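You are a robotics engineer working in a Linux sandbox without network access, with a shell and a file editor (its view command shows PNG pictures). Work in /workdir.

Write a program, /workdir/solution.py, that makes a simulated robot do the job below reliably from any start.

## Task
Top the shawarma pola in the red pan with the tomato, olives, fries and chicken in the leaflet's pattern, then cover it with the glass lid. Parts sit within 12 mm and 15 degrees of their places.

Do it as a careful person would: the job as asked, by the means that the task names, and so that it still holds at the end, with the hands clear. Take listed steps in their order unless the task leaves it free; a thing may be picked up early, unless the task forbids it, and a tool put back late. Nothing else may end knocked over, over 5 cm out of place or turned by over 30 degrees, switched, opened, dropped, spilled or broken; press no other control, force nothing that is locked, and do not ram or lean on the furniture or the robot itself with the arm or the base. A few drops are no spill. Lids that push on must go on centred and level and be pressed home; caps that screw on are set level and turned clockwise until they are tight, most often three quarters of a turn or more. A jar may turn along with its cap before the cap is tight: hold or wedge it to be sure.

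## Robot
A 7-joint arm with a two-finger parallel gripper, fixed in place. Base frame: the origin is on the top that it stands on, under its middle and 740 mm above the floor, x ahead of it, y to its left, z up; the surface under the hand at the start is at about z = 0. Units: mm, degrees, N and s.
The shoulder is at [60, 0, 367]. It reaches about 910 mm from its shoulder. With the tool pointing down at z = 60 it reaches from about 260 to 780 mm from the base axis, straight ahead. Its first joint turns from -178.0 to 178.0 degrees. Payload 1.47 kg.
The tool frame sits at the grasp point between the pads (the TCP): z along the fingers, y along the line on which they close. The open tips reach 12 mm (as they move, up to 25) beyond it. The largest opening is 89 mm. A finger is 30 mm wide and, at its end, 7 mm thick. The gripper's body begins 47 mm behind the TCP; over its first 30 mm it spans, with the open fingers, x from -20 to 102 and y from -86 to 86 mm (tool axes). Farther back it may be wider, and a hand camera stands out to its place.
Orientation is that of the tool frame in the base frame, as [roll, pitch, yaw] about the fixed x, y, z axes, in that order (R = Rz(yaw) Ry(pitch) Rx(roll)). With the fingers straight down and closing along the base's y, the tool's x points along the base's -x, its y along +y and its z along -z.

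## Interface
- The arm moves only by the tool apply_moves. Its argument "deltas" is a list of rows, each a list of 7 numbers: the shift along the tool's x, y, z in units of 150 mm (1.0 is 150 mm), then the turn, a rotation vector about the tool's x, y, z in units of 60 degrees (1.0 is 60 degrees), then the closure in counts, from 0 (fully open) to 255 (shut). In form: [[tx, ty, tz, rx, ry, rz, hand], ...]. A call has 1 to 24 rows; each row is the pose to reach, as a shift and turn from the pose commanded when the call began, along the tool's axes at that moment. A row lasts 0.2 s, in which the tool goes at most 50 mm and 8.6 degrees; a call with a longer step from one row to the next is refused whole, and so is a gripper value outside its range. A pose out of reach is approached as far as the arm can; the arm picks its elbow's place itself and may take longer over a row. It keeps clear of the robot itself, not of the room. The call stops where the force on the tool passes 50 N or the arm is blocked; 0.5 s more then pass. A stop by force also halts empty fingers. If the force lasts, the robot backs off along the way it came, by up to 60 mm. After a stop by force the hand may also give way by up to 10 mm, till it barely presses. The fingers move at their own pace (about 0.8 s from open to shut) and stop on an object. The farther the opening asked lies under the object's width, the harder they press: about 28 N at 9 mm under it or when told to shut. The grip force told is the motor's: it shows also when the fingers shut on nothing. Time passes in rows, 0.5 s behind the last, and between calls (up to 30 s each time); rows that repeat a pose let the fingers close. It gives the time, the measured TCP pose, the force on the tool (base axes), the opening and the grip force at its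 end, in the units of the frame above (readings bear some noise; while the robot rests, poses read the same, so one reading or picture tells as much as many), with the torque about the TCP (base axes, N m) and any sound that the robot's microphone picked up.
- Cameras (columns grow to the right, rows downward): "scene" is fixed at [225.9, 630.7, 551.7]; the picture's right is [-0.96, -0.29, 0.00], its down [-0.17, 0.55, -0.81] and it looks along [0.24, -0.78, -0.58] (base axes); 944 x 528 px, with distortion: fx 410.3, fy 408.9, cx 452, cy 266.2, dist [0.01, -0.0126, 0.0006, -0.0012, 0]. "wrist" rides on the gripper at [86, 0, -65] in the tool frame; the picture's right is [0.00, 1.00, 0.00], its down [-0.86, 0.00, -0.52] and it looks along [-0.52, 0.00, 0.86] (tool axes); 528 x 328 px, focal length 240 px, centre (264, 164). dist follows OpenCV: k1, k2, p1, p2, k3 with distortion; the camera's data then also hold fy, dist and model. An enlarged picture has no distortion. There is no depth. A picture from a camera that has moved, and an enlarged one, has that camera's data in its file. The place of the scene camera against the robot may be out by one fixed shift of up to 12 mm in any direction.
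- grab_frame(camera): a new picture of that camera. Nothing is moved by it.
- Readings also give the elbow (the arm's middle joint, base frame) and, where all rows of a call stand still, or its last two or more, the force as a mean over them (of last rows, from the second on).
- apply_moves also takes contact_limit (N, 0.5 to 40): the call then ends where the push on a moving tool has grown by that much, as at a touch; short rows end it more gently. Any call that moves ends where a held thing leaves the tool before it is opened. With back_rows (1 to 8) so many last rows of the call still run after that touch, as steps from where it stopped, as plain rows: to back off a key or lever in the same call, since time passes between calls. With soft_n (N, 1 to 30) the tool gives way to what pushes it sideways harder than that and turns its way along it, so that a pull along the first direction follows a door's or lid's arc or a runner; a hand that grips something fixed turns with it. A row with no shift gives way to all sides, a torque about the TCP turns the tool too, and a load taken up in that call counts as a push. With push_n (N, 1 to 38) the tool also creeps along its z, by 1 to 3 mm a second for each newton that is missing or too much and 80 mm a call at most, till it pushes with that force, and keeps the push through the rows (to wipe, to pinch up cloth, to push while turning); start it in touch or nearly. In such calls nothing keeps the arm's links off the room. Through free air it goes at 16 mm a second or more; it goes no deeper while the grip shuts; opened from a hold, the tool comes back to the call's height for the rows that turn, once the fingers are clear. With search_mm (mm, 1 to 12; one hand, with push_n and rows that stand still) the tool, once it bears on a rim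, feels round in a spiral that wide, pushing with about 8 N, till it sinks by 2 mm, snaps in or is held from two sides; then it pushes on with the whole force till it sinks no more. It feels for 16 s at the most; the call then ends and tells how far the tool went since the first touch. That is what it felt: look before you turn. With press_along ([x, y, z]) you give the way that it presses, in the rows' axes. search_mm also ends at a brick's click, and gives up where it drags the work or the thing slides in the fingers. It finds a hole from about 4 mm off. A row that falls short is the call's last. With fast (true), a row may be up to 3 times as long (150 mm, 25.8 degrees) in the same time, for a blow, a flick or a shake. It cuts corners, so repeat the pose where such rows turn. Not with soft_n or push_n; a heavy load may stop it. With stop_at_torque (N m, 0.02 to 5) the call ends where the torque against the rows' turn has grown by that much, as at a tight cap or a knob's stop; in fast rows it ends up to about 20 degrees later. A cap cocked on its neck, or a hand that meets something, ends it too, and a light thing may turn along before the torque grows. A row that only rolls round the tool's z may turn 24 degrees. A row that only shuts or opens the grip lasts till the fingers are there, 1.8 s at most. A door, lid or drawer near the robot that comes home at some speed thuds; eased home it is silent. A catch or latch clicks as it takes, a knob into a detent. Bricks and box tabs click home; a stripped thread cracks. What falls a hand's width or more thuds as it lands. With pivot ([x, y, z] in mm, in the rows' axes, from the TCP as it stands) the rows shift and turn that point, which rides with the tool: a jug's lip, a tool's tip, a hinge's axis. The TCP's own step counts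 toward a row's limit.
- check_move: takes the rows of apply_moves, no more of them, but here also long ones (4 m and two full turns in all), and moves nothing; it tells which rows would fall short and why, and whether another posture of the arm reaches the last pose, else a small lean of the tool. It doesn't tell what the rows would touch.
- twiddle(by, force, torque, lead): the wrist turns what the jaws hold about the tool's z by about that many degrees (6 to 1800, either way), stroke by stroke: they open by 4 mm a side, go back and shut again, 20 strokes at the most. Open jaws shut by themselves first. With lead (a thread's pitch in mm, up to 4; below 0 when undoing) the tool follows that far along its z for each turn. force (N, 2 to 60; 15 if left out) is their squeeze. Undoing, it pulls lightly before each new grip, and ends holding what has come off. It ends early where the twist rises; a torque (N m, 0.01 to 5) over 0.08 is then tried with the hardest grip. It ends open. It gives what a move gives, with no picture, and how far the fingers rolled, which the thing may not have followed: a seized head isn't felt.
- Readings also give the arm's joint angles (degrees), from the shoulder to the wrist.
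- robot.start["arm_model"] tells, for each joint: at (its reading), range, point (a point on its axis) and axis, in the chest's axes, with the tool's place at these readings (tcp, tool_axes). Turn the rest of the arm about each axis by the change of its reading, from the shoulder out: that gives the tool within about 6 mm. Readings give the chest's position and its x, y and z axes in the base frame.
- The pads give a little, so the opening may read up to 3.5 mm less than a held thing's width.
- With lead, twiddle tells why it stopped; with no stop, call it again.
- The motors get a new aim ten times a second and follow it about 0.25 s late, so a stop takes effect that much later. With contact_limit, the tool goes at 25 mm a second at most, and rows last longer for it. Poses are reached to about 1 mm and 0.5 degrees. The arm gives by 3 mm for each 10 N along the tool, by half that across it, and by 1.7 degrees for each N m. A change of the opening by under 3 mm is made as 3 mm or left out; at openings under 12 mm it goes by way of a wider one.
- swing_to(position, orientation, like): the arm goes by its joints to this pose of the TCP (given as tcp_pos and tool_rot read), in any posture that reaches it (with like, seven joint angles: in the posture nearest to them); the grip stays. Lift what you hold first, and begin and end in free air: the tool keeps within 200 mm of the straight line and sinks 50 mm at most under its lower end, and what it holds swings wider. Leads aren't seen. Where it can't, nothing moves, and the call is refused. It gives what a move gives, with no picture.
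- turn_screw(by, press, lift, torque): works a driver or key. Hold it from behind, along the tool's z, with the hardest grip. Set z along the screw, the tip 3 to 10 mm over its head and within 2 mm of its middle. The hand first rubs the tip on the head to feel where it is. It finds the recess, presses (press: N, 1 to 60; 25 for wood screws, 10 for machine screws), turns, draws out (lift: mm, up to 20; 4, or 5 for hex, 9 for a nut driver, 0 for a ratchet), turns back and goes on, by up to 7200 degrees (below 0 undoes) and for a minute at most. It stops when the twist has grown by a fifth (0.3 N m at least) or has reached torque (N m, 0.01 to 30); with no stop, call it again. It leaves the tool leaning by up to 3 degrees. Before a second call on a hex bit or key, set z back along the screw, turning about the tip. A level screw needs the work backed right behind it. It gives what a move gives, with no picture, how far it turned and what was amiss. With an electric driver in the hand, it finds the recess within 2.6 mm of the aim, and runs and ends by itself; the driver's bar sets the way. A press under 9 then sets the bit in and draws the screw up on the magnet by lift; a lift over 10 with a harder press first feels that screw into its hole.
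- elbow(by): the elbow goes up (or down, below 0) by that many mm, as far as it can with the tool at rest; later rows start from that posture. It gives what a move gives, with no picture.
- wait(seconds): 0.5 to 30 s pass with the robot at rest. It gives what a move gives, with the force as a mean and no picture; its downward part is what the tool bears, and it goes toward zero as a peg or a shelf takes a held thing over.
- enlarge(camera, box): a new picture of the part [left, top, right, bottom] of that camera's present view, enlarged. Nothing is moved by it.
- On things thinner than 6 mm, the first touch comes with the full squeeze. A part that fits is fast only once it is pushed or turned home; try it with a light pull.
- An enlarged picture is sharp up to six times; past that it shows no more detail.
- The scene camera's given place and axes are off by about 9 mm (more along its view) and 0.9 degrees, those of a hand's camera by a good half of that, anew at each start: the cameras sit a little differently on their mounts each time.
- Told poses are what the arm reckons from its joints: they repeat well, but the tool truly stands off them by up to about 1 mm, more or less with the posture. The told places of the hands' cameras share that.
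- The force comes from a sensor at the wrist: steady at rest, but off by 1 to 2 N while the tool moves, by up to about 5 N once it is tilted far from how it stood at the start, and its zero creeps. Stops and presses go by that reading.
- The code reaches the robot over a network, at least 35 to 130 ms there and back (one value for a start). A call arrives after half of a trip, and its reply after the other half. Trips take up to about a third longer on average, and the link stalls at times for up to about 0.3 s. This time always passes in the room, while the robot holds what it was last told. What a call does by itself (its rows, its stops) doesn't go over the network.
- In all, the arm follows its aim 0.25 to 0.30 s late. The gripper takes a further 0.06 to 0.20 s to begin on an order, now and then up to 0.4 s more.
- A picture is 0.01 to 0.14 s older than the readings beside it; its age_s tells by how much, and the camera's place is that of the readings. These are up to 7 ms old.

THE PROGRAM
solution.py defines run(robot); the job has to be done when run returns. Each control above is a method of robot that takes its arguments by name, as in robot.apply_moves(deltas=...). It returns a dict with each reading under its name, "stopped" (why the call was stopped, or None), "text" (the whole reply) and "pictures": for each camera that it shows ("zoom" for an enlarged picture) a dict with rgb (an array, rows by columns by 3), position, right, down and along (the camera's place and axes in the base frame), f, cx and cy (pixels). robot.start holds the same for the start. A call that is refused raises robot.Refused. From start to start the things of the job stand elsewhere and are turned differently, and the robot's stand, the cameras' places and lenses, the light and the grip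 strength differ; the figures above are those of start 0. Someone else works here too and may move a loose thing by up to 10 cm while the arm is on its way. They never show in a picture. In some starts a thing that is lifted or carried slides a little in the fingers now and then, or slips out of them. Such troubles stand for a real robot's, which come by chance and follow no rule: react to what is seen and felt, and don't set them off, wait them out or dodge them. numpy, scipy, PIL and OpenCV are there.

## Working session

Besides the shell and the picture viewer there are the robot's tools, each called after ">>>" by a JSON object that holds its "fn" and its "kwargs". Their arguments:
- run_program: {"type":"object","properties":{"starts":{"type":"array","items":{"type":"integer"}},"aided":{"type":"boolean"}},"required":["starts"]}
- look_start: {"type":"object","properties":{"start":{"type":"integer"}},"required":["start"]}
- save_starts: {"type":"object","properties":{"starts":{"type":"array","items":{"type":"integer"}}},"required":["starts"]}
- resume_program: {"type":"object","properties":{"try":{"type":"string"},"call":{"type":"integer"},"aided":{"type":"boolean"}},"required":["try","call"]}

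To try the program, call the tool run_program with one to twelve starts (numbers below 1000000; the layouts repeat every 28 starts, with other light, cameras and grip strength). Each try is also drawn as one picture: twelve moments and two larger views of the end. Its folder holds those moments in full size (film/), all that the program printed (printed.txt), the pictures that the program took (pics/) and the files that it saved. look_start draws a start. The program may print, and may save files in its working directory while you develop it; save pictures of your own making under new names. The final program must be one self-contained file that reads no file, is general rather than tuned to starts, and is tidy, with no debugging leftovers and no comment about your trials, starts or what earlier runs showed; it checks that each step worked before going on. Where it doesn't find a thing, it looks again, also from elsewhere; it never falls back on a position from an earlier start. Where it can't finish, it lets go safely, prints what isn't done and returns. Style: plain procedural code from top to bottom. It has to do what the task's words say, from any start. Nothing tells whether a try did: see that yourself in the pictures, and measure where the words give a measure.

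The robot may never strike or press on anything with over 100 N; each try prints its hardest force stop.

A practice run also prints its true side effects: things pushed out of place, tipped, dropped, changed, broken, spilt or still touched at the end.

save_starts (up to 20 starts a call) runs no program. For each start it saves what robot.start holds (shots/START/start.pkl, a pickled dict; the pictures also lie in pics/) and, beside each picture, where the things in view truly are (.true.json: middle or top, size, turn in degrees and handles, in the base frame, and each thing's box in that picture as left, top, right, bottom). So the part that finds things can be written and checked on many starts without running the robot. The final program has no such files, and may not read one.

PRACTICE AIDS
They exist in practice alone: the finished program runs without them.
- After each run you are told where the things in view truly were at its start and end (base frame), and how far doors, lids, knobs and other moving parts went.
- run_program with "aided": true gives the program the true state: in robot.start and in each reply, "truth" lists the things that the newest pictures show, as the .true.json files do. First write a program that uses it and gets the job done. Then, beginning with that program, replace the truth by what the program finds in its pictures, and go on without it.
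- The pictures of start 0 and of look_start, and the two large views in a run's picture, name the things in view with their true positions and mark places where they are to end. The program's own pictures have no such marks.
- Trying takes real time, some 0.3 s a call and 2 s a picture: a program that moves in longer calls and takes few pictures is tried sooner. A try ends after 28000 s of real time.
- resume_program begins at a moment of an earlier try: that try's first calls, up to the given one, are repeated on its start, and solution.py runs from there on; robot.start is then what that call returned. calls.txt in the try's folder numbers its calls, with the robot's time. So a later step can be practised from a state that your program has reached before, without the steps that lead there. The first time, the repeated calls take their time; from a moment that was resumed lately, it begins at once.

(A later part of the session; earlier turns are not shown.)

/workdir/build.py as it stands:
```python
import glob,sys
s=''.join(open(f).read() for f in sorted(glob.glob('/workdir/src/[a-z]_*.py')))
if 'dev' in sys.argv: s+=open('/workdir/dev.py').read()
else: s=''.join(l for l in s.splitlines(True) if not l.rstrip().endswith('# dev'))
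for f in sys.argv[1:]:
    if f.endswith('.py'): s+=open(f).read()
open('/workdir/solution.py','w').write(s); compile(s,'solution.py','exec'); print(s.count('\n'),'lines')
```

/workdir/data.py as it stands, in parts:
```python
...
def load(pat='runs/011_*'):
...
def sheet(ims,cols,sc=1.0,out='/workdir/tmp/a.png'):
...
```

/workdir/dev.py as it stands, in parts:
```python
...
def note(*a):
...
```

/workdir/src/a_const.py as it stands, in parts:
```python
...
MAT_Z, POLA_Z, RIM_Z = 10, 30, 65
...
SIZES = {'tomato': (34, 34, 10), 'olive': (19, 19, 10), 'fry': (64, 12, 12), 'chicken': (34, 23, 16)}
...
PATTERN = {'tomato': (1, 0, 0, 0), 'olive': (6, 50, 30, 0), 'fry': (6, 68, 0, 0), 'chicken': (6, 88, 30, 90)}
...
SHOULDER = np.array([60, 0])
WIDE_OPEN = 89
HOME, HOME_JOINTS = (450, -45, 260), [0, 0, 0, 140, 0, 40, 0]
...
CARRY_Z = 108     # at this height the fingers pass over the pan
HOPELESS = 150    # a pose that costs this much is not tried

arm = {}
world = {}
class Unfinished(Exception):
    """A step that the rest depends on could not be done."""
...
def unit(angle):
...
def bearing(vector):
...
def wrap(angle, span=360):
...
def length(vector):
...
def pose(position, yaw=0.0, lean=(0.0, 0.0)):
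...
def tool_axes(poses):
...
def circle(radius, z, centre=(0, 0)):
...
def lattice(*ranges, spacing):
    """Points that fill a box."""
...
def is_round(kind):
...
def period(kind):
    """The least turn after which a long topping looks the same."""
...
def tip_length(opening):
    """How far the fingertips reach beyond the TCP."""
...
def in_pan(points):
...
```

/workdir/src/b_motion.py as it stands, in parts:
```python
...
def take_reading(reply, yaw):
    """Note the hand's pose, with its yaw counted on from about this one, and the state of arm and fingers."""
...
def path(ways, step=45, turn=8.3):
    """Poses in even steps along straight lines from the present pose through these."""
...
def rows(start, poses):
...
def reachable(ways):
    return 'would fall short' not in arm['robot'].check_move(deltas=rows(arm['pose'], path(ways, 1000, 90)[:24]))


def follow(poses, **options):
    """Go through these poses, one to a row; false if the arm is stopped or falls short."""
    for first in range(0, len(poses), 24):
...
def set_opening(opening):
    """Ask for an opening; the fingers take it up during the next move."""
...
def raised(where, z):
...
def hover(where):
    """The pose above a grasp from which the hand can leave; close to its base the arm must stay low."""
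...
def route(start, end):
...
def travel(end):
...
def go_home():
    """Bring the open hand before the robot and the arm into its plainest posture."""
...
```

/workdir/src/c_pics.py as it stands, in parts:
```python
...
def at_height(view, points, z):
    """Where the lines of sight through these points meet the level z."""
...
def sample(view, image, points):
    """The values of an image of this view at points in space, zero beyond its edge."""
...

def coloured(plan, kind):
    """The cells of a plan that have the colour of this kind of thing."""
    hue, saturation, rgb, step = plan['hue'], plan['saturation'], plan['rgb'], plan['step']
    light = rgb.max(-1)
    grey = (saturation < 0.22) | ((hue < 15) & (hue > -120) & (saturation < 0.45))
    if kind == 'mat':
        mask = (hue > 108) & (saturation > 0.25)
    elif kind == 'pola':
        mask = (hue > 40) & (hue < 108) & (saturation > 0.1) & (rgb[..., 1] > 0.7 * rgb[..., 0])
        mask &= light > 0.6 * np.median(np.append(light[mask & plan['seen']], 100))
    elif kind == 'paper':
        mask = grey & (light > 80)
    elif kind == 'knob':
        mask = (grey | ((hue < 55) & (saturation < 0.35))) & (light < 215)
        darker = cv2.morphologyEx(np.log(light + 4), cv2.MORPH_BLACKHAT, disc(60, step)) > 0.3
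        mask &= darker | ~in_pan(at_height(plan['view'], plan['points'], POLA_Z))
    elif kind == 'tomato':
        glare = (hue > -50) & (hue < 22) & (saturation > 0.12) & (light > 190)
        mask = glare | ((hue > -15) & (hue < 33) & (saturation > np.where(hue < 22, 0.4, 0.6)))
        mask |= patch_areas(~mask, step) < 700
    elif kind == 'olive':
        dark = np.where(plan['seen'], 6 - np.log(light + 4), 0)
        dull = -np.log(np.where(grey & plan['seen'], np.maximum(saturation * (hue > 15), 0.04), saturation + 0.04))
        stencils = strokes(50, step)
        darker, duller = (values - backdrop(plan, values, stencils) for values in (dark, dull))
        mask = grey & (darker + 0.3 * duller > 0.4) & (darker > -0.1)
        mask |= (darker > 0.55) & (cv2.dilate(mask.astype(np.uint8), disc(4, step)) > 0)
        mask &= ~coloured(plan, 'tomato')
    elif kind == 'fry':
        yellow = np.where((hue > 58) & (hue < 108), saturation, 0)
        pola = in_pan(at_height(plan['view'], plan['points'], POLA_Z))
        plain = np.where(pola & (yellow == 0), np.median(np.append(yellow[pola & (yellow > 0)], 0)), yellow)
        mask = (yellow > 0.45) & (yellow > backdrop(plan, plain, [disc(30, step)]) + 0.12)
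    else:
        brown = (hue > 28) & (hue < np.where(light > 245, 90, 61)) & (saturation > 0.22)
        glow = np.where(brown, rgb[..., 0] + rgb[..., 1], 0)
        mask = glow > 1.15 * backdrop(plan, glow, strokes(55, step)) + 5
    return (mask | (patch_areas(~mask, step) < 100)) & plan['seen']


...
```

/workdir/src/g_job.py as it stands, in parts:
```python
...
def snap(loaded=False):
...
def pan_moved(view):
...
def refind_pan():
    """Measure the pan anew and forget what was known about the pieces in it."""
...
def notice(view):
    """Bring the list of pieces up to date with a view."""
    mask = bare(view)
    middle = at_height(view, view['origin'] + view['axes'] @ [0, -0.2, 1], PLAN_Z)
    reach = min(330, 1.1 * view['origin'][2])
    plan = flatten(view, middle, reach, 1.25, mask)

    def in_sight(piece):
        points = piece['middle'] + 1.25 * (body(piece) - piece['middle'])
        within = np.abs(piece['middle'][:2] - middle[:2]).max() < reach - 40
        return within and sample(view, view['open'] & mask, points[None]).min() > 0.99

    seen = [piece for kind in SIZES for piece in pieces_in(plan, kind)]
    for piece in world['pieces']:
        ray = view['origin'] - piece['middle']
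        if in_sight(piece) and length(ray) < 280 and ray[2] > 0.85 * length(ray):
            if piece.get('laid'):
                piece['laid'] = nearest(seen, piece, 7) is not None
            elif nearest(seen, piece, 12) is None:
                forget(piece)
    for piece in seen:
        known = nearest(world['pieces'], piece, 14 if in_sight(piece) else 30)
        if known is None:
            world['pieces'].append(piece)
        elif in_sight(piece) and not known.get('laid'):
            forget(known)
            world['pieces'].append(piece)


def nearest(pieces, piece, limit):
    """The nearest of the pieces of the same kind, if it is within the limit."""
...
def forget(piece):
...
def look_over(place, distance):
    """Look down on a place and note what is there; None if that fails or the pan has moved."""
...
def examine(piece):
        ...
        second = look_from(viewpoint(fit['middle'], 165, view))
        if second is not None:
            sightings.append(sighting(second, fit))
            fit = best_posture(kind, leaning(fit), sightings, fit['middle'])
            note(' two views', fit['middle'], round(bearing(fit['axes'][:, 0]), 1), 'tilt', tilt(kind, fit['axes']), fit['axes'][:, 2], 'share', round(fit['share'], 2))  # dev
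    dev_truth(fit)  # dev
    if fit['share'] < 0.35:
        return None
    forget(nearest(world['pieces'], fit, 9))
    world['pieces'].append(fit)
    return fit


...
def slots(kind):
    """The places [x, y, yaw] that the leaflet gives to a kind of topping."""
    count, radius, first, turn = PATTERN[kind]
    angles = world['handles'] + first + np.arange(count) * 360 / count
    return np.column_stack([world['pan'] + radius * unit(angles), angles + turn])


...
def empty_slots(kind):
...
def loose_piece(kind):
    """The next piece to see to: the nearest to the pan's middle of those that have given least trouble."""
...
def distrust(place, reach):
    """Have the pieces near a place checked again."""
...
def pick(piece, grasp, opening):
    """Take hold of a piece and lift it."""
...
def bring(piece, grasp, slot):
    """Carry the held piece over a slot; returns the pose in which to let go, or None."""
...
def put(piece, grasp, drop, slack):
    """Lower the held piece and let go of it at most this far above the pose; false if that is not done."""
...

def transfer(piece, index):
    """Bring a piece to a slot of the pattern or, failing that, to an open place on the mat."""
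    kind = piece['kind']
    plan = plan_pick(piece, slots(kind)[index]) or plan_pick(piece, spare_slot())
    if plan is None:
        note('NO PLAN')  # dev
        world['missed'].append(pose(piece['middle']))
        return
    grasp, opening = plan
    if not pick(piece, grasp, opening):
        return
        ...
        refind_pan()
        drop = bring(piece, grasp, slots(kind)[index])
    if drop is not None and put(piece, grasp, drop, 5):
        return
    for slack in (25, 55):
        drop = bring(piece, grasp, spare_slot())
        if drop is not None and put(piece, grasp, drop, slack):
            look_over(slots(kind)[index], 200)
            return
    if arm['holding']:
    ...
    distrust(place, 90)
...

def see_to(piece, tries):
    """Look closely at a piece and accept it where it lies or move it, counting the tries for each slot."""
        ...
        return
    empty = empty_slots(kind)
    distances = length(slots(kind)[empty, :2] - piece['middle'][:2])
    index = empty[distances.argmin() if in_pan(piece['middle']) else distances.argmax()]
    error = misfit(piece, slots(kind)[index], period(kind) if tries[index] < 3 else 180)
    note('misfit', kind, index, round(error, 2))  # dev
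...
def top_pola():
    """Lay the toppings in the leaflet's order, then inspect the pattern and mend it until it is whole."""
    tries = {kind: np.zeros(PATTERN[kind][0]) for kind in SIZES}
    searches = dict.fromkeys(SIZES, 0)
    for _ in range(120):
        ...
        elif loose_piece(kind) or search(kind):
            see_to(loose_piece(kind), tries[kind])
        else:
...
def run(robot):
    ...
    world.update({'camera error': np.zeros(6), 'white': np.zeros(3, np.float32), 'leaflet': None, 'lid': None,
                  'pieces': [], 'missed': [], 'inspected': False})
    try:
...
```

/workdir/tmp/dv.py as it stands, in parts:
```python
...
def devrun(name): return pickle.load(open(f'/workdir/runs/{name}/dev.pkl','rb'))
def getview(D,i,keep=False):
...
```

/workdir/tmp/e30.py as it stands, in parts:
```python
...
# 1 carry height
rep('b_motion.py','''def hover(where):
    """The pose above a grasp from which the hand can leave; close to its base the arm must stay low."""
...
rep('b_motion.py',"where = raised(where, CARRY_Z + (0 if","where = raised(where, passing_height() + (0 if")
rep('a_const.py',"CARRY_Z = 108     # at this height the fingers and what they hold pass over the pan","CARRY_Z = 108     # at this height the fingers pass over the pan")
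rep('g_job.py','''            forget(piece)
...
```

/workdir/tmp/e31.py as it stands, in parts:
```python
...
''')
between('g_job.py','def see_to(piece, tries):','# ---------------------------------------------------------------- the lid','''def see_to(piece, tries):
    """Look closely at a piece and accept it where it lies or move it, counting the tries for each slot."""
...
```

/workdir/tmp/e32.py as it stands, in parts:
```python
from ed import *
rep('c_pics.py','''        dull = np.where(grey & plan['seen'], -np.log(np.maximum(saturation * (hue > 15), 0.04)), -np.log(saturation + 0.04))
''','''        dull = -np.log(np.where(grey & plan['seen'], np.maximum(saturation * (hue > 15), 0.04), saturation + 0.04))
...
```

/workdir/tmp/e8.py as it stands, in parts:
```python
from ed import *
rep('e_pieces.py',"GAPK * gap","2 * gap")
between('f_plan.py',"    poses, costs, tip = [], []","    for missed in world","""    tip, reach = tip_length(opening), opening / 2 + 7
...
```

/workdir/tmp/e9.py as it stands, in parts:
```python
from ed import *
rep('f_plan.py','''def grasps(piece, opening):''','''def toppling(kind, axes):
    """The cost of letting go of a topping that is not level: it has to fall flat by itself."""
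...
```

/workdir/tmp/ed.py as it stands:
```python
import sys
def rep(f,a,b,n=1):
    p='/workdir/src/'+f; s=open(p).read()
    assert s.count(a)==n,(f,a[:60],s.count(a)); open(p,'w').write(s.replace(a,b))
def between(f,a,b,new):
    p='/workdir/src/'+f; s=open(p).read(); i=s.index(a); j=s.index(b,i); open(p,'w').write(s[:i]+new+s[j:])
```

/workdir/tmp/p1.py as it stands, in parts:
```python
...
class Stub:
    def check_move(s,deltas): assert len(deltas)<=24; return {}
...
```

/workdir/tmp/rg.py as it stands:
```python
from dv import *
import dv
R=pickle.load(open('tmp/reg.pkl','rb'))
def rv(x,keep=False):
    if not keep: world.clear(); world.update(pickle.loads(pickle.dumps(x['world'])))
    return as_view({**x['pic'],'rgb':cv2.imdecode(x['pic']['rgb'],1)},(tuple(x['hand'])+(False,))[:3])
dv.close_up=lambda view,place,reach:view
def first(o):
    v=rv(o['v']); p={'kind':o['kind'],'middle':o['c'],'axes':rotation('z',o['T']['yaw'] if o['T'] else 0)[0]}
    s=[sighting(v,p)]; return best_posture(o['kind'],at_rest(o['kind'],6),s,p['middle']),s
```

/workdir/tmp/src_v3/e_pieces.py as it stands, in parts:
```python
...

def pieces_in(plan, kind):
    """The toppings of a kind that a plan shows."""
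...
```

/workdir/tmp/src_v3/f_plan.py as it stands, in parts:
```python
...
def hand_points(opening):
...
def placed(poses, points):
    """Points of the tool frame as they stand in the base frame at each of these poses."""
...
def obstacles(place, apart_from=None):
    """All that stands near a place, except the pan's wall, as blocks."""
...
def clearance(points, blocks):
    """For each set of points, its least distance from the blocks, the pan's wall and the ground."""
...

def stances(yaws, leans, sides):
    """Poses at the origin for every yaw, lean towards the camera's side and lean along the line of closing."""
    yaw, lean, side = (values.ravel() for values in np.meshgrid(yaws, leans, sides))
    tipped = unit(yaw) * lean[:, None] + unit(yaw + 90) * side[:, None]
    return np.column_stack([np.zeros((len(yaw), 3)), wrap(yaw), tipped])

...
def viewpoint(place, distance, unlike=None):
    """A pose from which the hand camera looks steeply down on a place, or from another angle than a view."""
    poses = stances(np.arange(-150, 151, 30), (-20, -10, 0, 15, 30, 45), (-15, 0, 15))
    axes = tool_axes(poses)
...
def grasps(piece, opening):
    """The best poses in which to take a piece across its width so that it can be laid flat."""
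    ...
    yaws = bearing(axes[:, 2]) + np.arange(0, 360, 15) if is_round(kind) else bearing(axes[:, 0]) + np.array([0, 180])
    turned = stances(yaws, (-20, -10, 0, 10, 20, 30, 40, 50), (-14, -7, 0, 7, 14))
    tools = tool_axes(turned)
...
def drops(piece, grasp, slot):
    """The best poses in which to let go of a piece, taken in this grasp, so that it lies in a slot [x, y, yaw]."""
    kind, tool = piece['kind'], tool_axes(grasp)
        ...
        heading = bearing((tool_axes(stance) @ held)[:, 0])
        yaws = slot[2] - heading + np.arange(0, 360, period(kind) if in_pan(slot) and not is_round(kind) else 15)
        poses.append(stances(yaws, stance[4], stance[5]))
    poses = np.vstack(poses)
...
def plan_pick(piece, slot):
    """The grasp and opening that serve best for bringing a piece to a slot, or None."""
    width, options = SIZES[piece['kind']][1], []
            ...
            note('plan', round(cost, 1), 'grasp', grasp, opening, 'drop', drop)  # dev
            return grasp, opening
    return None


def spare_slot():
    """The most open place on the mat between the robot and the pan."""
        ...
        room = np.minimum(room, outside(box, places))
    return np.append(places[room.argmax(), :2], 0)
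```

View /workdir/tmp/a.png

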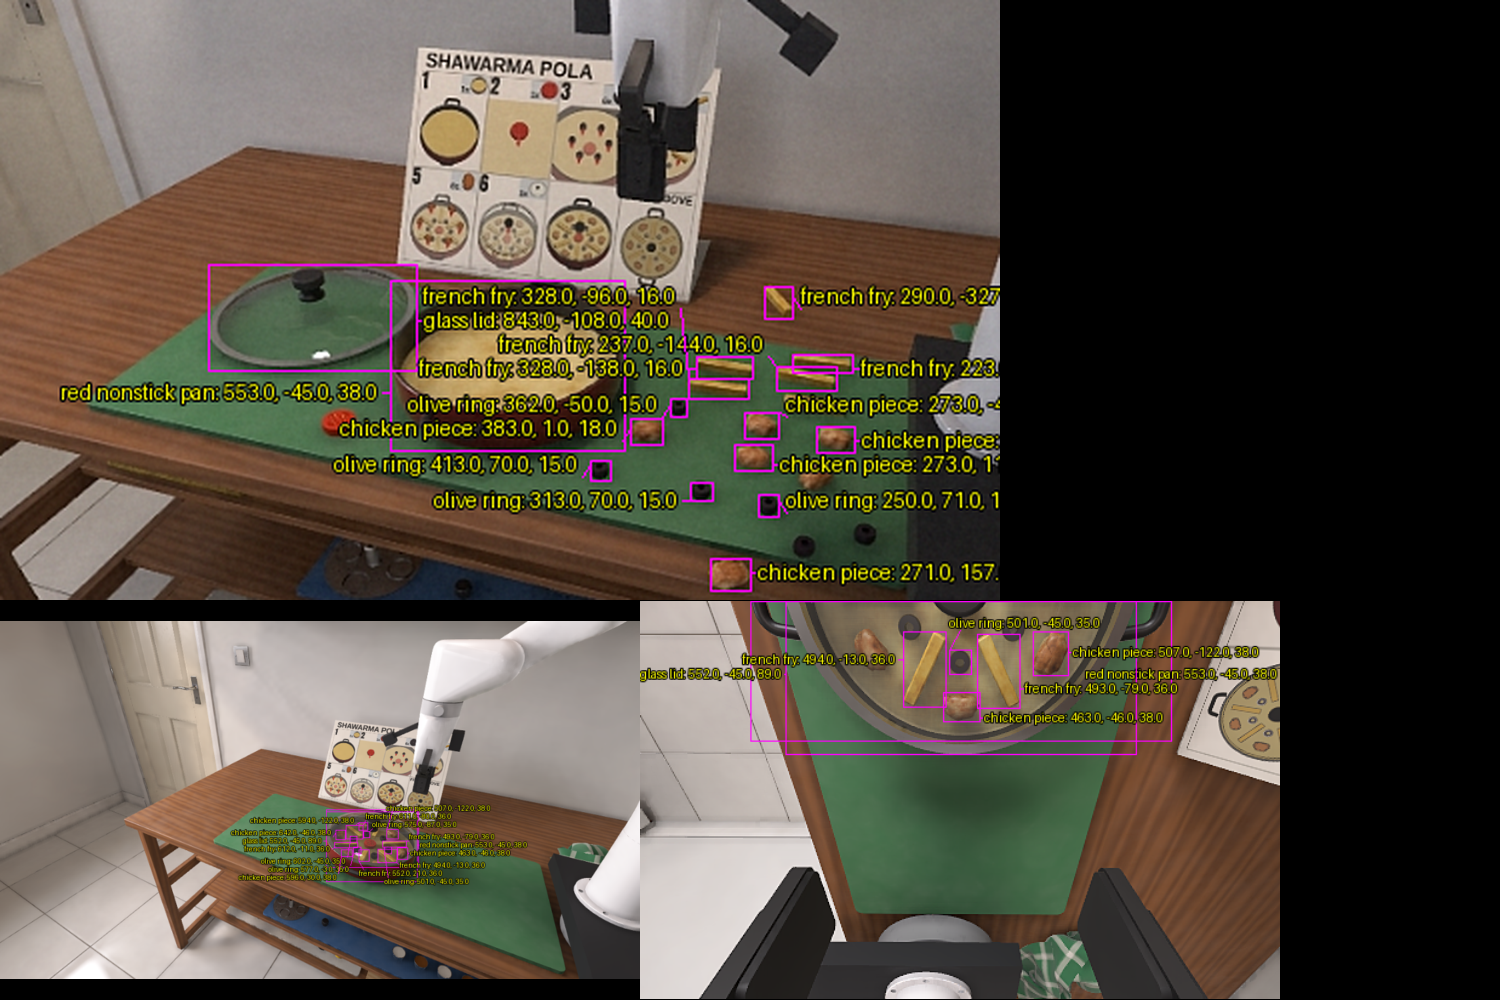

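```bash
cd /workdir; python3 -c "
import json;d=json.load(open('/workdir/shots/0/pics/000_scene.true.json'));print({k:str(v)[:400] for k,v in d.items()})"
```

```text
{'time_s': '0.0', 'things': "[{'name': 'red nonstick pan', 'centre': [553.0, -45.0, 38.0], 'size': [249.0, 316.0, 55.0], 'yaw': -180.0, 'tilt': 0, 'foot_top_z': [10.0, 65.0], 'box': [345, 220, 462, 305]}, {'name': 'glass lid', 'centre': [843.0, -108.0, 40.0], 'size': [249.0, 249.0, 60.0], 'yaw': 91.0, 'tilt': 0, 'foot_top_z': [10.0, 70.0], 'box': [254, 212, 358, 265]}, {'name': 'french fry', 'centre': [290.0, -327.0, 6.0], 's"}
```

```bash
cd /workdir && cat > tmp/e33.py <<'EOF'
from ed import *
# colours on the pola
rep('c_pics.py','''def coloured(plan, kind):''','''def on_pola(plan):
    return in_pan(at_height(plan['view'], plan['points'], POLA_Z))


def typical(values):
    return np.median(values) if values.size else 0


def coloured(plan, kind):''')
rep('c_pics.py',"mask &= darker | ~in_pan(at_height(plan['view'], plan['points'], POLA_Z))","mask &= darker | ~on_pola(plan)")
rep('c_pics.py','''        pola = in_pan(at_height(plan['view'], plan['points'], POLA_Z))
        plain = np.where(pola & (yellow == 0), np.median(np.append(yellow[pola & (yellow > 0)], 0)), yellow)
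''','''        plain = np.where(on_pola(plan) & (yellow == 0), typical(yellow[on_pola(plan) & (yellow > 0)]), yellow)
''')
rep('c_pics.py',"np.median(np.append(light[mask & plan['seen']], 100))","typical(light[mask & plan['seen']])")
rep('c_pics.py','''        glow = np.where(brown''','''        red = saturation * np.cos(np.radians(hue))
        brown &= ~on_pola(plan) | (red > typical(red[on_pola(plan) & plan['seen']]) + 0.07)
        glow = np.where(brown''')
# yaw counted about the bearing
rep('f_plan.py','''def stances(yaws, leans, sides):
    """Poses at the origin for every yaw, lean towards the camera's side and lean along the line of closing."""
''','''def stances(yaws, leans, sides, place=HOME):
    """Poses at the origin for every yaw, lean towards the camera's side and lean along the line of closing.

    The yaws are counted within half a turn of the way that the arm points when it reaches for the place.
    """
    facing = bearing(place[:2] - SHOULDER)
''')
rep('f_plan.py',"wrap(yaw), tipped])","facing + wrap(yaw - facing), tipped])")
rep('f_plan.py',"(-20, -10, 0, 15, 30, 45), (-15, 0, 15))","(-20, -10, 0, 15, 30, 45), (-15, 0, 15), place)")
rep('f_plan.py',"(-14, -7, 0, 7, 14))","(-14, -7, 0, 7, 14), piece['middle'])")
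rep('f_plan.py',"stances(yaws, stance[4], stance[5]))","stances(yaws, stance[4], stance[5], slot))")
rep('b_motion.py','''    return 'would fall short' not in arm['robot'].check_move(deltas=rows(arm['pose'], path(ways, 1000, 90)[:24]))
''','''    try:
        return 'would fall short' not in arm['robot'].check_move(deltas=rows(arm['pose'], path(ways, 1000, 90)[:24]))
    except arm['robot'].Refused:
        return False
''')
# plausible pieces
rep('g_job.py','''    for piece in seen:
        known = nearest(world['pieces'], piece, 14 if in_sight(piece) else 30)
        if known is None:
            world['pieces'].append(piece)
        elif in_sight(piece) and not known.get('laid'):
            forget(known)
            world['pieces'].append(piece)

''','''    for piece in sorted(seen, key=lambda piece: -piece['share']):
        known = nearest(world['pieces'], piece, 14 if in_sight(piece) else 30)
        if known is None and plausible(piece):
            world['pieces'].append(piece)
        elif known is not None and in_sight(piece) and not known.get('laid'):
            forget(known)
            world['pieces'].append(piece)


def plausible(piece):
    """A new piece can turn up in the pan only if its kind is being laid and one of that kind is missing."""
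    kind = piece['kind']
    missing = sum(other['kind'] == kind for other in world['pieces']) < PATTERN[kind][0]
    return not in_pan(piece['middle']) or (missing and world['tries'][kind].any())

''')
rep('g_job.py','''def see_to(piece, tries):''','''def see_to(piece):''')
rep('g_job.py','''    empty = empty_slots(kind)
    distances = length(slots(kind)[empty, :2] - piece['middle'][:2])
    index = empty[distances.argmin() if in_pan(piece['middle']) else distances.argmax()]
''','''    empty, tries = empty_slots(kind), world['tries'][kind]
    distances = length(slots(kind)[empty, :2] - piece['middle'][:2])
    index = empty[np.argmin(distances if in_pan(piece['middle']) else 60 * tries[empty] - distances)]
''')
rep('g_job.py','''    tries = {kind: np.zeros(PATTERN[kind][0]) for kind in SIZES}
''','')
rep('g_job.py',"see_to(loose_piece(kind), tries[kind])","see_to(loose_piece(kind))")
rep('g_job.py',"'pieces': [], 'missed': [], 'inspected': False})","""'pieces': [], 'missed': [], 'tries': {kind: np.zeros(PATTERN[kind][0]) for kind in SIZES},
                  'inspected': False})""")
rep('g_job.py','''    if drop is not None and put(piece, grasp, drop, 5):
        return
''','''    if drop is not None and put(piece, grasp, drop, 5):
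        world['missed'] = [missed for missed in world['missed'] if length(missed[:2] - slots(kind)[index, :2]) > 30]
        return
''')
rep('g_job.py','''            look_over(slots(kind)[index], 200)
''','''            world['missed'].append(raised(drop, CARRY_Z))
            look_over(slots(kind)[index], 200)
''')
EOF
cd tmp && python3 e33.py && cd .. && python3 build.py dev
cat > tmp/t9.py <<'EOF'
from dv import *
D=devrun('022_start60'); getview(D,76); world['missed']=[]
p=[p for p in world['pieces'] if p['kind']=='fry' and p['middle'][1]<-300][0]
arm.update(pose=pose((229,-323,107),-30,(13,-7)),holding=False)
for op in (23,18):
    for c,g in grasps(p,op)[:3]: print(round(c,1),g,[(round(a,1),b) for a,b in drops(p,g,slots('fry')[2])[:1]])
EOF
python3 tmp/t9.py
```

```text
1465 lines
18.5 [ 286.3 -360.1   28.8 -189.     9.9   -1.6] [(np.float64(7.3), array([ 487.2,  -82.2,   59.5, -150. ,    8.7,    5. ]))]
19.1 [ 290.2 -360.8   28.8 -189.     9.9   -1.6] [(np.float64(13.5), array([ 487.2,  -82.1,   63.9, -150. ,   17.3,   10. ]))]
20.9 [ 282.3 -359.5   28.8 -189.     9.9   -1.6] [(np.float64(7.3), array([ 483.7,  -84.2,   59.5, -150. ,    8.7,    5. ]))]
18.9 [ 286.3 -360.1   28.8 -189.     9.9   -1.6] [(np.float64(7.3), array([ 487.1,  -82.2,   59.5, -150. ,    8.7,    5. ]))]
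19.4 [ 290.2 -360.8   28.8 -189.     9.9   -1.6] [(np.float64(13.4), array([ 487.2,  -82.1,   63.9, -150. ,   17.3,   10. ]))]
21.3 [ 282.3 -359.5   28.8 -189.     9.9   -1.6] [(np.float64(7.3), array([ 483.7,  -84.2,   59.5, -150. ,    8.7,    5. ]))]
```

```bash
cd /workdir && cat > tmp/k5.py <<'EOF'
from rg import *
out=[]
for o in R['ex']:
    if o['kind']!='chicken' or o['share']<.5: continue
    f,s=first(o); v=s[0][0]['view']
    if length(f['middle']-o['c'])>8: continue
    t=np.arange(-14,14.1,.5); a,b=np.meshgrid(t,t); z=8*np.sqrt(np.clip(1-(a/17)**2-(b/12)**2,0,1))
    P=f['middle']+np.dstack([a,b,z])@f['axes'].T
    out.append(dict(n=o['n'],i=o['i'],tilt=o['T']['tilt'] if o['T'] else None,rgb=sample(v,v['rgb'],P),white=world['white'].copy(),c=o['c'],share=f['share']))
pickle.dump(out,open('tmp/faces.pkl','wb')); print(len(out))
EOF
time python3 tmp/k5.py
```

```text
512
real	2m36.462s
user	2m30.827s
sys	0m0.830s
```

```bash
cd /workdir && cat > tmp/k6.py <<'EOF'
from dv import *
F=pickle.load(open('tmp/faces.pkl','rb'))
t=np.arange(-14,14.1,.5); a,b=np.meshgrid(t,t)
def feat(f):
    L=np.log(f['rgb']+4)-f['white']; g=L[...,0]
    G=cv2.GaussianBlur(g,(0,0),1.6)
    best=-1
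    for cx in np.arange(-8,-2.9,.5):
        for cy in np.arange(-7.5,-2.9,.5):
            ring=unit(np.arange(0,360,45))*3.5+(cx,cy); at=lambda p:ndimage.map_coordinates(G,((p[...,1]+14)*2,(p[...,0]+14)*2),order=1)
            r=at(ring); c=at(np.array([[cx,cy]]))[0]; s=np.min((r[:4]+r[4:])/2)-c
            if s>best: best,pos=s,(cx,cy)
    core=(a/11)**2+(b/6.5)**2<1; sat=np.hypot(L[...,0]-L[...,1],L[...,1]-L[...,2])
    return best,pos,np.median(sat[core]),np.std(sat[core]),np.median((L[...,1]-L[...,2])[core])
X=[(feat(f),f) for f in F]
X.sort(key=lambda x:-x[0][0])
for x,f in X[:18]: print(f['n'],f['i'],f['tilt'],np.round(x[0],3),x[1],np.round(x[2:],2).tolist())
print([ (round(float(x[0]),3)) for x,f in X if (f['tilt'] or 0)>170])
sheet([(f['n'][4:],cv2.resize(f['rgb'].astype(np.uint8)[::-1],(150,150))) for x,f in X[:30]],10,1)
EOF
python3 tmp/k6.py
```

```text
022_start56 95 180 0.281 (np.float64(-7.0), np.float64(-6.0)) [0.699999988079071, 0.07000000029802322, 0.5099999904632568]
020_start28 116 180 0.268 (np.float64(-7.5), np.float64(-5.0)) [0.7099999785423279, 0.09000000357627869, 0.5299999713897705]
022_start56 92 180 0.239 (np.float64(-7.0), np.float64(-6.0)) [0.6899999976158142, 0.07999999821186066, 0.5]
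019_start6 108 180 0.233 (np.float64(-7.0), np.float64(-6.0)) [0.6600000262260437, 0.05999999865889549, 0.4699999988079071]
019_start6 105 180 0.233 (np.float64(-7.0), np.float64(-5.5)) [0.6700000166893005, 0.05999999865889549, 0.47999998927116394]
020_start28 113 180 0.231 (np.float64(-7.0), np.float64(-6.0)) [0.6899999976158142, 0.07999999821186066, 0.5099999904632568]
020_start28 110 180 0.218 (np.float64(-6.5), np.float64(-6.5)) [0.6700000166893005, 0.07999999821186066, 0.47999998927116394]
019_start6 102 180 0.216 (np.float64(-5.5), np.float64(-5.5)) [0.6499999761581421, 0.07000000029802322, 0.4699999988079071]
021_start38 111 None 0.157 (np.float64(-8.0), np.float64(-7.5)) [0.5699999928474426, 0.07999999821186066, 0.41999998688697815]
020_start49 95 0 0.144 (np.float64(-8.0), np.float64(-7.5)) [0.5899999737739563, 0.07999999821186066, 0.4399999976158142]
021_start50 98 None 0.13 (np.float64(-8.0), np.float64(-7.0)) [0.5699999928474426, 0.09000000357627869, 0.4399999976158142]
019_start13 117 30 0.11 (np.float64(-3.0), np.float64(-3.0)) [0.550000011920929, 0.09000000357627869, 0.38999998569488525]
022_start41 105 30 0.107 (np.float64(-3.0), np.float64(-3.0)) [0.46000000834465027, 0.10999999940395355, 0.33000001311302185]
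021_start44 95 None 0.104 (np.float64(-8.0), np.float64(-7.5)) [0.5799999833106995, 0.07000000029802322, 0.4300000071525574]
021_start38 122 None 0.097 (np.float64(-6.0), np.float64(-4.0)) [0.4399999976158142, 0.07999999821186066, 0.33000001311302185]
019_start13 122 0 0.096 (np.float64(-8.0), np.float64(-3.0)) [0.5299999713897705, 0.10999999940395355, 0.3799999952316284]
021_start43 88 None 0.094 (np.float64(-6.0), np.float64(-7.5)) [0.6200000047683716, 0.09000000357627869, 0.44999998807907104]
019_start6 119 None 0.092 (np.float64(-6.5), np.float64(-3.0)) [0.44999998807907104, 0.07000000029802322, 0.3400000035762787]
[0.281, 0.268, 0.239, 0.233, 0.233, 0.231, 0.218, 0.216]
```

View /workdir/tmp/a.png

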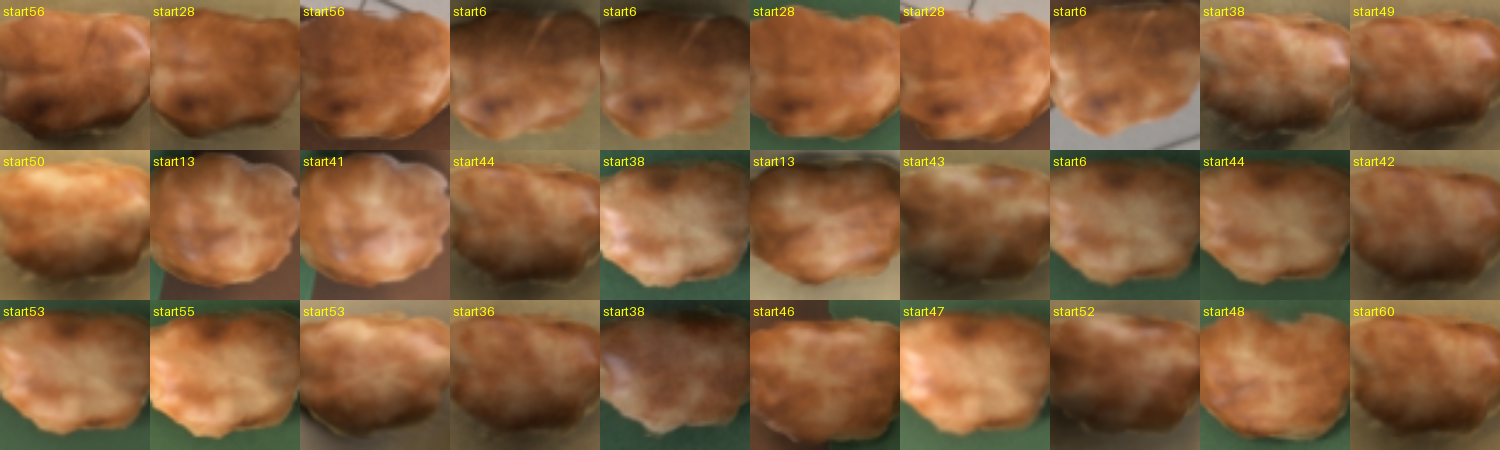

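```bash
cd /workdir && cat > tmp/h1.py <<'EOF'

def job(robot):
    joints = robot.start['joint angles']
    arm.update(robot=robot, closure=0, overhang=0)
    take_reading(robot.start, joints[0] + joints[2] - joints[6] - joints[4] * np.cos(np.radians(joints[5])))
    world.update({'camera error': np.zeros(6), 'leaflet': None, 'lid': None})
    go_home()
    for x, y in ((300, -60), (340, -60), (340, 0), (280, 0)):
        out = []
        for way in range(-165, -44, 15):
            s = ''
            for roll in (180, -180):
                g = pose((x, y, 20), way, unit(way) * 60); d = pose((x, y, 70), way + roll, unit(way) * 50)
                a = route(arm['pose'], hover(g)) + [g, raised(g, 150)]
                s += '+' if reachable(a + [raised(d, 150), d, raised(d, 150)]) else ('g' if reachable(a) else '-')
            out.append(f'{way}:{s}')
        print(x, y, *out)
EOF
python3 build.py dev tmp/h1.py
```

```text
1482 lines
```

>>> {"fn": "run_program", "kwargs": {"starts": [0], "aided": true}}

```text
start 0: the program ran to its end; ended at 16 s after 93 calls; force stops 0; side effects: none; picture: runs/023_start0/film.png
truly, at the start (base frame, mm): red nonstick pan middle [553.0, -45.0, 38.0], turned -180.0 degrees; glass lid middle [843.0, -108.0, 40.0], turned 91.0 degrees; french fry middle [290.0, -327.0, 6.0], turned 123.0 degrees; chicken piece middle [383.0, 1.0, 18.0], turned -154.0 degrees; olive ring middle [413.0, 70.0, 15.0], turned 0.0 degrees; french fry middle [223.0, -180.0, 16.0], turned -175.0 degrees; chicken piece middle [273.0, -43.0, 18.0], turned 165.0 degrees; olive ring middle [362.0, -50.0, 15.0], turned -62.0 degrees; french fry middle [328.0, -138.0, 16.0], turned -179.0 degrees; chicken piece middle [198.0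, -43.0, 18.0], turned 176.0 degrees; olive ring middle [313.0, 70.0, 15.0], turned 0.0 degrees; french fry middle [237.0, -144.0, 16.0], turned 177.0 degrees; chicken piece middle [271.0, 157.0, 8.0], turned -152.0 degrees; olive ring middle [250.0, 71.0, 15.0], turned 160.0 degrees; french fry middle [328.0, -96.0, 16.0], turned -176.0 degrees; chicken piece middle [273.0, 11.0, 18.0], turned -178.0 degrees
truly, at the end (base frame, mm): red nonstick pan middle [553.0, -45.0, 38.0], turned -180.0 degrees; glass lid middle [843.0, -108.0, 40.0], turned 91.0 degrees; french fry middle [290.0, -327.0, 6.0], turned 123.0 degrees; chicken piece middle [383.0, 1.0, 18.0], turned -154.0 degrees; olive ring middle [413.0, 70.0, 15.0], turned 0.0 degrees; french fry middle [223.0, -180.0, 16.0], turned -175.0 degrees; chicken piece middle [273.0, -43.0, 18.0], turned 165.0 degrees; olive ring middle [362.0, -50.0, 15.0], turned -62.0 degrees; french fry middle [328.0, -138.0, 16.0], turned -179.0 degrees; chicken piece middle [198.0, -43.0, 18.0], turned 176.0 degrees; olive ring middle [313.0, 70.0, 15.0], turned 0.0 degrees; french fry middle [237.0, -144.0, 16.0], turned 177.0 degrees; chicken piece middle [271.0, 157.0, 8.0], turned -152.0 degrees; olive ring middle [250.0, 71.0, 15.0], turned 160.0 degrees; french fry middle [328.0, -96.0, 16.0], turned -176.0 degrees; chicken piece middle [273.0, 11.0, 18.0], turned -178.0 degrees
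300 -60 -165:++ -150:++ -135:++ -120:++ -105:+g -90:+g -75:+g -60:+g -45:--
340 -60 -165:++ -150:++ -135:++ -120:++ -105:++ -90:++ -75:+g -60:++ -45:+g
340 0 -165:++ -150:++ -135:++ -120:++ -105:++ -90:+g -75:+g -60:+g -45:+g
280 0 -165:++ -150:++ -135:++ -120:+g -105:+g -90:+g -75:+g -60:+g -45:--
```

```bash
cd /workdir && cp -r src tmp/src_v4 && cat > tmp/e34.py <<'EOF'
from ed import *
rep('e_pieces.py','''def pieces_in(plan, kind):''','''def dark_spot(view, piece):
    """How much darker than all around it a piece of chicken is where its underside is scorched."""
    spots = lattice((-7.5, -5.5), (-6.5, -5), (5.5, 5.5), spacing=0.5)[:, None]
    red = cv2.GaussianBlur(view['rgb'][..., 0], (0, 0), 2)
    middle, around = (np.log(sample(view, red, piece['middle'] + points @ piece['axes'].T) + 4)
                      for points in (spots, spots + circle(3.5, 0)))
    return ((around + np.roll(around, 18, 1)) / 2 - middle).min(1).max()


def pieces_in(plan, kind):''')
EOF
cd tmp && python3 e34.py && cd .. && cat > tmp/k7.py <<'EOF'
from rg import *
out=[]
for o in R['ex']:
    if o['kind']!='chicken' or o['share']<.5: continue
    f,s=first(o); v=s[0][0]['view']
    if length(f['middle']-o['c'])>8: continue
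    out.append((round(float(dark_spot(v,f)),3),round(float(dark_spot(v,{**f,'axes':f['axes']*[-1,-1,1]})),3),o['T']['tilt'] if o['T'] else -1,o['n'][4:],o['i']))
print(sorted(out)[::-1][:15]); print(sorted(out,key=lambda o:-o[1])[:6])
EOF
python3 tmp/k7.py
```

```text
[(0.34, 0.094, 180, 'start56', 95), (0.304, 0.12, 180, 'start28', 116), (0.303, 0.07, 180, 'start56', 92), (0.292, 0.067, 180, 'start28', 110), (0.276, 0.069, 180, 'start28', 113), (0.255, 0.075, 180, 'start6', 108), (0.247, 0.076, 180, 'start6', 105), (0.191, 0.096, 180, 'start6', 102), (0.104, -0.011, -1, 'start53', 97), (0.086, -0.149, -1, 'start38', 111), (0.074, -0.025, -1, 'start50', 98), (0.066, -0.13, -1, 'start44', 95), (0.055, -0.081, -1, 'start55', 112), (0.053, -0.045, -1, 'start38', 122), (0.049, 0.013, -1, 'start45', 75)]
[(0.304, 0.12, 180, 'start28', 116), (0.191, 0.096, 180, 'start6', 102), (0.34, 0.094, 180, 'start56', 95), (-0.083, 0.076, 33, 'start24', 114), (0.247, 0.076, 180, 'start6', 105), (0.255, 0.075, 180, 'start6', 108)]
```

```bash
cd /workdir && cat > tmp/e35.py <<'EOF'
from ed import *
between('e_pieces.py','def dark_spot(view, piece):','def pieces_in(plan, kind):','''def shows_underside(view, piece):
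    """Whether a piece of chicken shows the dark spot that marks its underside."""
    spots = lattice((-7.5, -5.5), (-6.5, -5), (5.5, 5.5), spacing=0.5)[:, None]
    red = cv2.GaussianBlur(view['rgb'][..., 0], (0, 0), 2)
    middle, around = (np.log(sample(view, red, piece['middle'] + points @ piece['axes'].T) + 4)
                      for points in (spots, spots + circle(3.5, 0)))
    note('  spot', ((around + np.roll(around, 18, 1)) / 2 - middle).min(1).max())  # dev
    return ((around + np.roll(around, 18, 1)) / 2 - middle).min(1).max() > 0.15


''')
rep('g_job.py','''    forget(nearest(world['pieces'], fit, 9))
''','''    fit['face down'] = kind == 'chicken' and shows_underside(sightings[0][0]['view'], fit)
    forget(nearest(world['pieces'], fit, 9))
''')
# slots carry the step of their yaw
rep('g_job.py','''    """The places [x, y, yaw] that the leaflet gives to a kind of topping."""''','''    """The places [x, y, yaw, step] that the leaflet gives to a topping; a turn by whole steps makes no difference."""''')
rep('g_job.py','''radius * unit(angles), angles + turn])''','''radius * unit(angles), angles + turn,
                            np.full(count, 15 if is_round(kind) else period(kind))])''')
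rep('f_plan.py',"so that it lies in a slot [x, y, yaw].","so that it lies in a slot.")
rep('f_plan.py',"np.arange(0, 360, period(kind) if in_pan(slot) and not is_round(kind) else 15)","np.arange(0, 360, slot[3])")
rep('f_plan.py',"return np.append(places[room.argmax(), :2], 0)","return np.append(places[room.argmax(), :2], (0, 15))")
rep('f_plan.py','"""The grasp and opening that serve best for bringing a piece to a slot, or None."""','"""The grasp, opening and drop that serve best for bringing a piece to a slot, or None."""')
rep('f_plan.py','''            return grasp, opening
    return None

''','''            return grasp, opening, drop
    return None


def plan_tumble(piece, slot):
    """A grasp far aslant and a drop with the hand rolled half a turn, which tip a piece end over end, or None."""
    way, opening = slot[2] + wrap(bearing(piece['axes'][:, 0]) - slot[2], 180), SIZES[piece['kind']][1] + 11
    grasp, drop = pose(piece['middle'], way, 60 * unit(way)), pose((*slot[:2], 0), way + 180, 50 * unit(way))
    grasp[:3] -= tool_axes(grasp) @ (-11, 0, tip_length(opening) - 5)
    drop[2] = MAT_Z + 4 - placed(drop[None], hand_points(opening))[..., 2].min()
    room = clearance(placed(np.array([grasp, drop]), hand_points(opening)), obstacles(piece['middle'], piece))
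    ways = route(arm['pose'], hover(grasp)) + [grasp, raised(grasp, ROLL_Z), raised(drop, ROLL_Z), drop]
    note('tumble', room, grasp, drop)  # dev
    return (grasp, opening, drop) if room.min() > 4 and reachable(ways) else None

''')
rep('a_const.py','''HOPELESS = 150''','''ROLL_Z = 150      # at this height the slanted hand can roll its camera underneath
HOPELESS = 150''')
between('g_job.py','def transfer(piece, index):','def see_to(piece):','''def set_aside(piece, grasp):
    """Put the held piece on an open place of the mat or, if it has slipped out, look where it fell."""
    for slack in (25, 55):
        drop = bring(piece, grasp, spare_slot())
        if drop is not None and put(piece, grasp, drop, slack):
            world['missed'].append(raised(drop, CARRY_Z))
            look_over(world['pan'], 230)
            return
    if arm['holding']:
        raise Unfinished(f'no place was found to put down the {piece["kind"]}')
    note('LOST', arm['pose'])  # dev
    place = arm['pose'][:3]
    distrust(place, 90)
    set_opening(WIDE_OPEN)
    look_over(place, 240)


def transfer(piece, index):
    """Bring a piece to a slot of the pattern or, failing that, to an open place on the mat."""
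    kind = piece['kind']
    plan = plan_pick(piece, slots(kind)[index]) or plan_pick(piece, spare_slot())
    if plan is None:
        note('NO PLAN')  # dev
        world['missed'].append(pose(piece['middle']))
        return
    grasp, opening, _ = plan
    if not pick(piece, grasp, opening):
        return
    drop = bring(piece, grasp, slots(kind)[index])
    if drop is not None and pan_moved(snap(loaded=True)):
        refind_pan()
        drop = bring(piece, grasp, slots(kind)[index])
    if drop is not None and put(piece, grasp, drop, 5):
        world['missed'] = [missed for missed in world['missed'] if length(missed[:2] - slots(kind)[index, :2]) > 30]
    else:
        set_aside(piece, grasp)


def turn_over(piece):
    """Bring a piece that lies face down to the middle of the mat or, if it lies there already, tip it over."""
    slot = np.array([min(340, world['pan'][0] - 215), world['mat']['middle'][1] - 15, -100, 180])
    ready = length(piece['middle'][:2] - slot[:2]) < 50 and abs(wrap(bearing(piece['axes'][:, 0]) - slot[2], 180)) < 20
    plan = plan_tumble(piece, slot) if ready else plan_pick(piece, slot) or plan_pick(piece, spare_slot())
    note('FLIP', ready, plan is not None)  # dev
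    if plan is None:
        world['missed'].append(pose(piece['middle']))
        return
    grasp, opening, drop = plan
    if not pick(piece, grasp, opening):
        return
    over = follow(path([raised(arm['pose'], ROLL_Z), raised(drop, ROLL_Z)])) if ready else travel(hover(drop))
    done = over and put(piece, grasp, drop, 10)
    if ready:
        follow(path([raised(arm['pose'], ROLL_Z), pose((*slot[:2], ROLL_Z))]))
    if done:
        look_over(drop, 200)
    else:
        set_aside(piece, grasp)


''')
rep('g_job.py','''    empty, tries = empty_slots(kind), world['tries'][kind]
''','''    if piece['face down'] and world['turns'] < 12:
        world.update(turns=world['turns'] + 1, inspected=False)
        turn_over(piece)
        return
    empty, tries = empty_slots(kind), world['tries'][kind]
''')
rep('g_job.py',"                  'inspected': False})","                  'turns': 0, 'inspected': False})")
EOF
cd tmp && python3 e35.py && cd .. && python3 build.py dev; grep -n " view 9[0-3] \|view 89 " runs/022_start56/log.txt; sed -n 1,3p runs/022_start56/calls.txt | cut -c1-200; grep -c . runs/022_start56/calls.txt; tail -n 2 runs/022_start56/calls.txt | cut -c1-150;  sh tmp/sh.sh 022_start56 400 575 100 | grep "examine chicken"
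```

```text
1521 lines
283: 466.7 c342   view 89 [508.4  46.8 131.6 -30.   -0.1   0.3] 
285: 466.7 c343   view 90 [508.4  46.8 131.6 -30.   -0.1   0.3] zoom
289: 470.1 c346   view 91 [229.5 180.6 108.4 -30.    0.1   0. ] 
290: 470.1 c347   view 92 [229.5 180.6 108.4 -30.    0.1   0. ] zoom
296: 483.7 c355   view 93 [ 513.  -117.   111.5  -29.6  -16.4    1.4] 
1 5.2 s apply_moves
2 6.5 s swing_to
3 8.0 s apply_moves
459
458 613.3 s apply_moves
459 615.8 s swing_to
 403.7 c303 examine chicken [272.1 -41.1 17.8] 165.0 tilt 0.0 share 0.88
 437.2 c320 examine chicken [ 593.7 -122.4 37.8] 30.0 tilt 0.0 share 0.93
 442.1 c324 examine chicken [272.5 12.3 17.8] 180.0 tilt 0.0 share 0.9
 464.3 c339 examine chicken [594.2 30.4 37.8] 150.0 tilt 0.0 share 0.92
 470.1 c347 examine chicken [270.2 156. 7.8] 24.0 tilt 0.0 share 0.91
 490.8 c362 examine chicken [ 505.1 -122.2 37.8] -30.0 tilt 0.0 share 0.92
 495.7 c366 examine chicken [211.5 20.7 17.8] 42.0 tilt 0.0 share 0.9
 510.4 c380 examine chicken [314.7 29.7 17.8] 51.0 tilt 0.0 share 0.9
 533.6 c395 examine chicken [507.6 31.4 37.8] -153.0 tilt 0.0 share 0.93
 537.9 c399 examine chicken [197.4 -42.3 17.8] 177.0 tilt 0.0 share 0.91
 561.5 c414 examine chicken [462.5 -46.3 37.8] -90.0 tilt 0.0 share 0.91
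```

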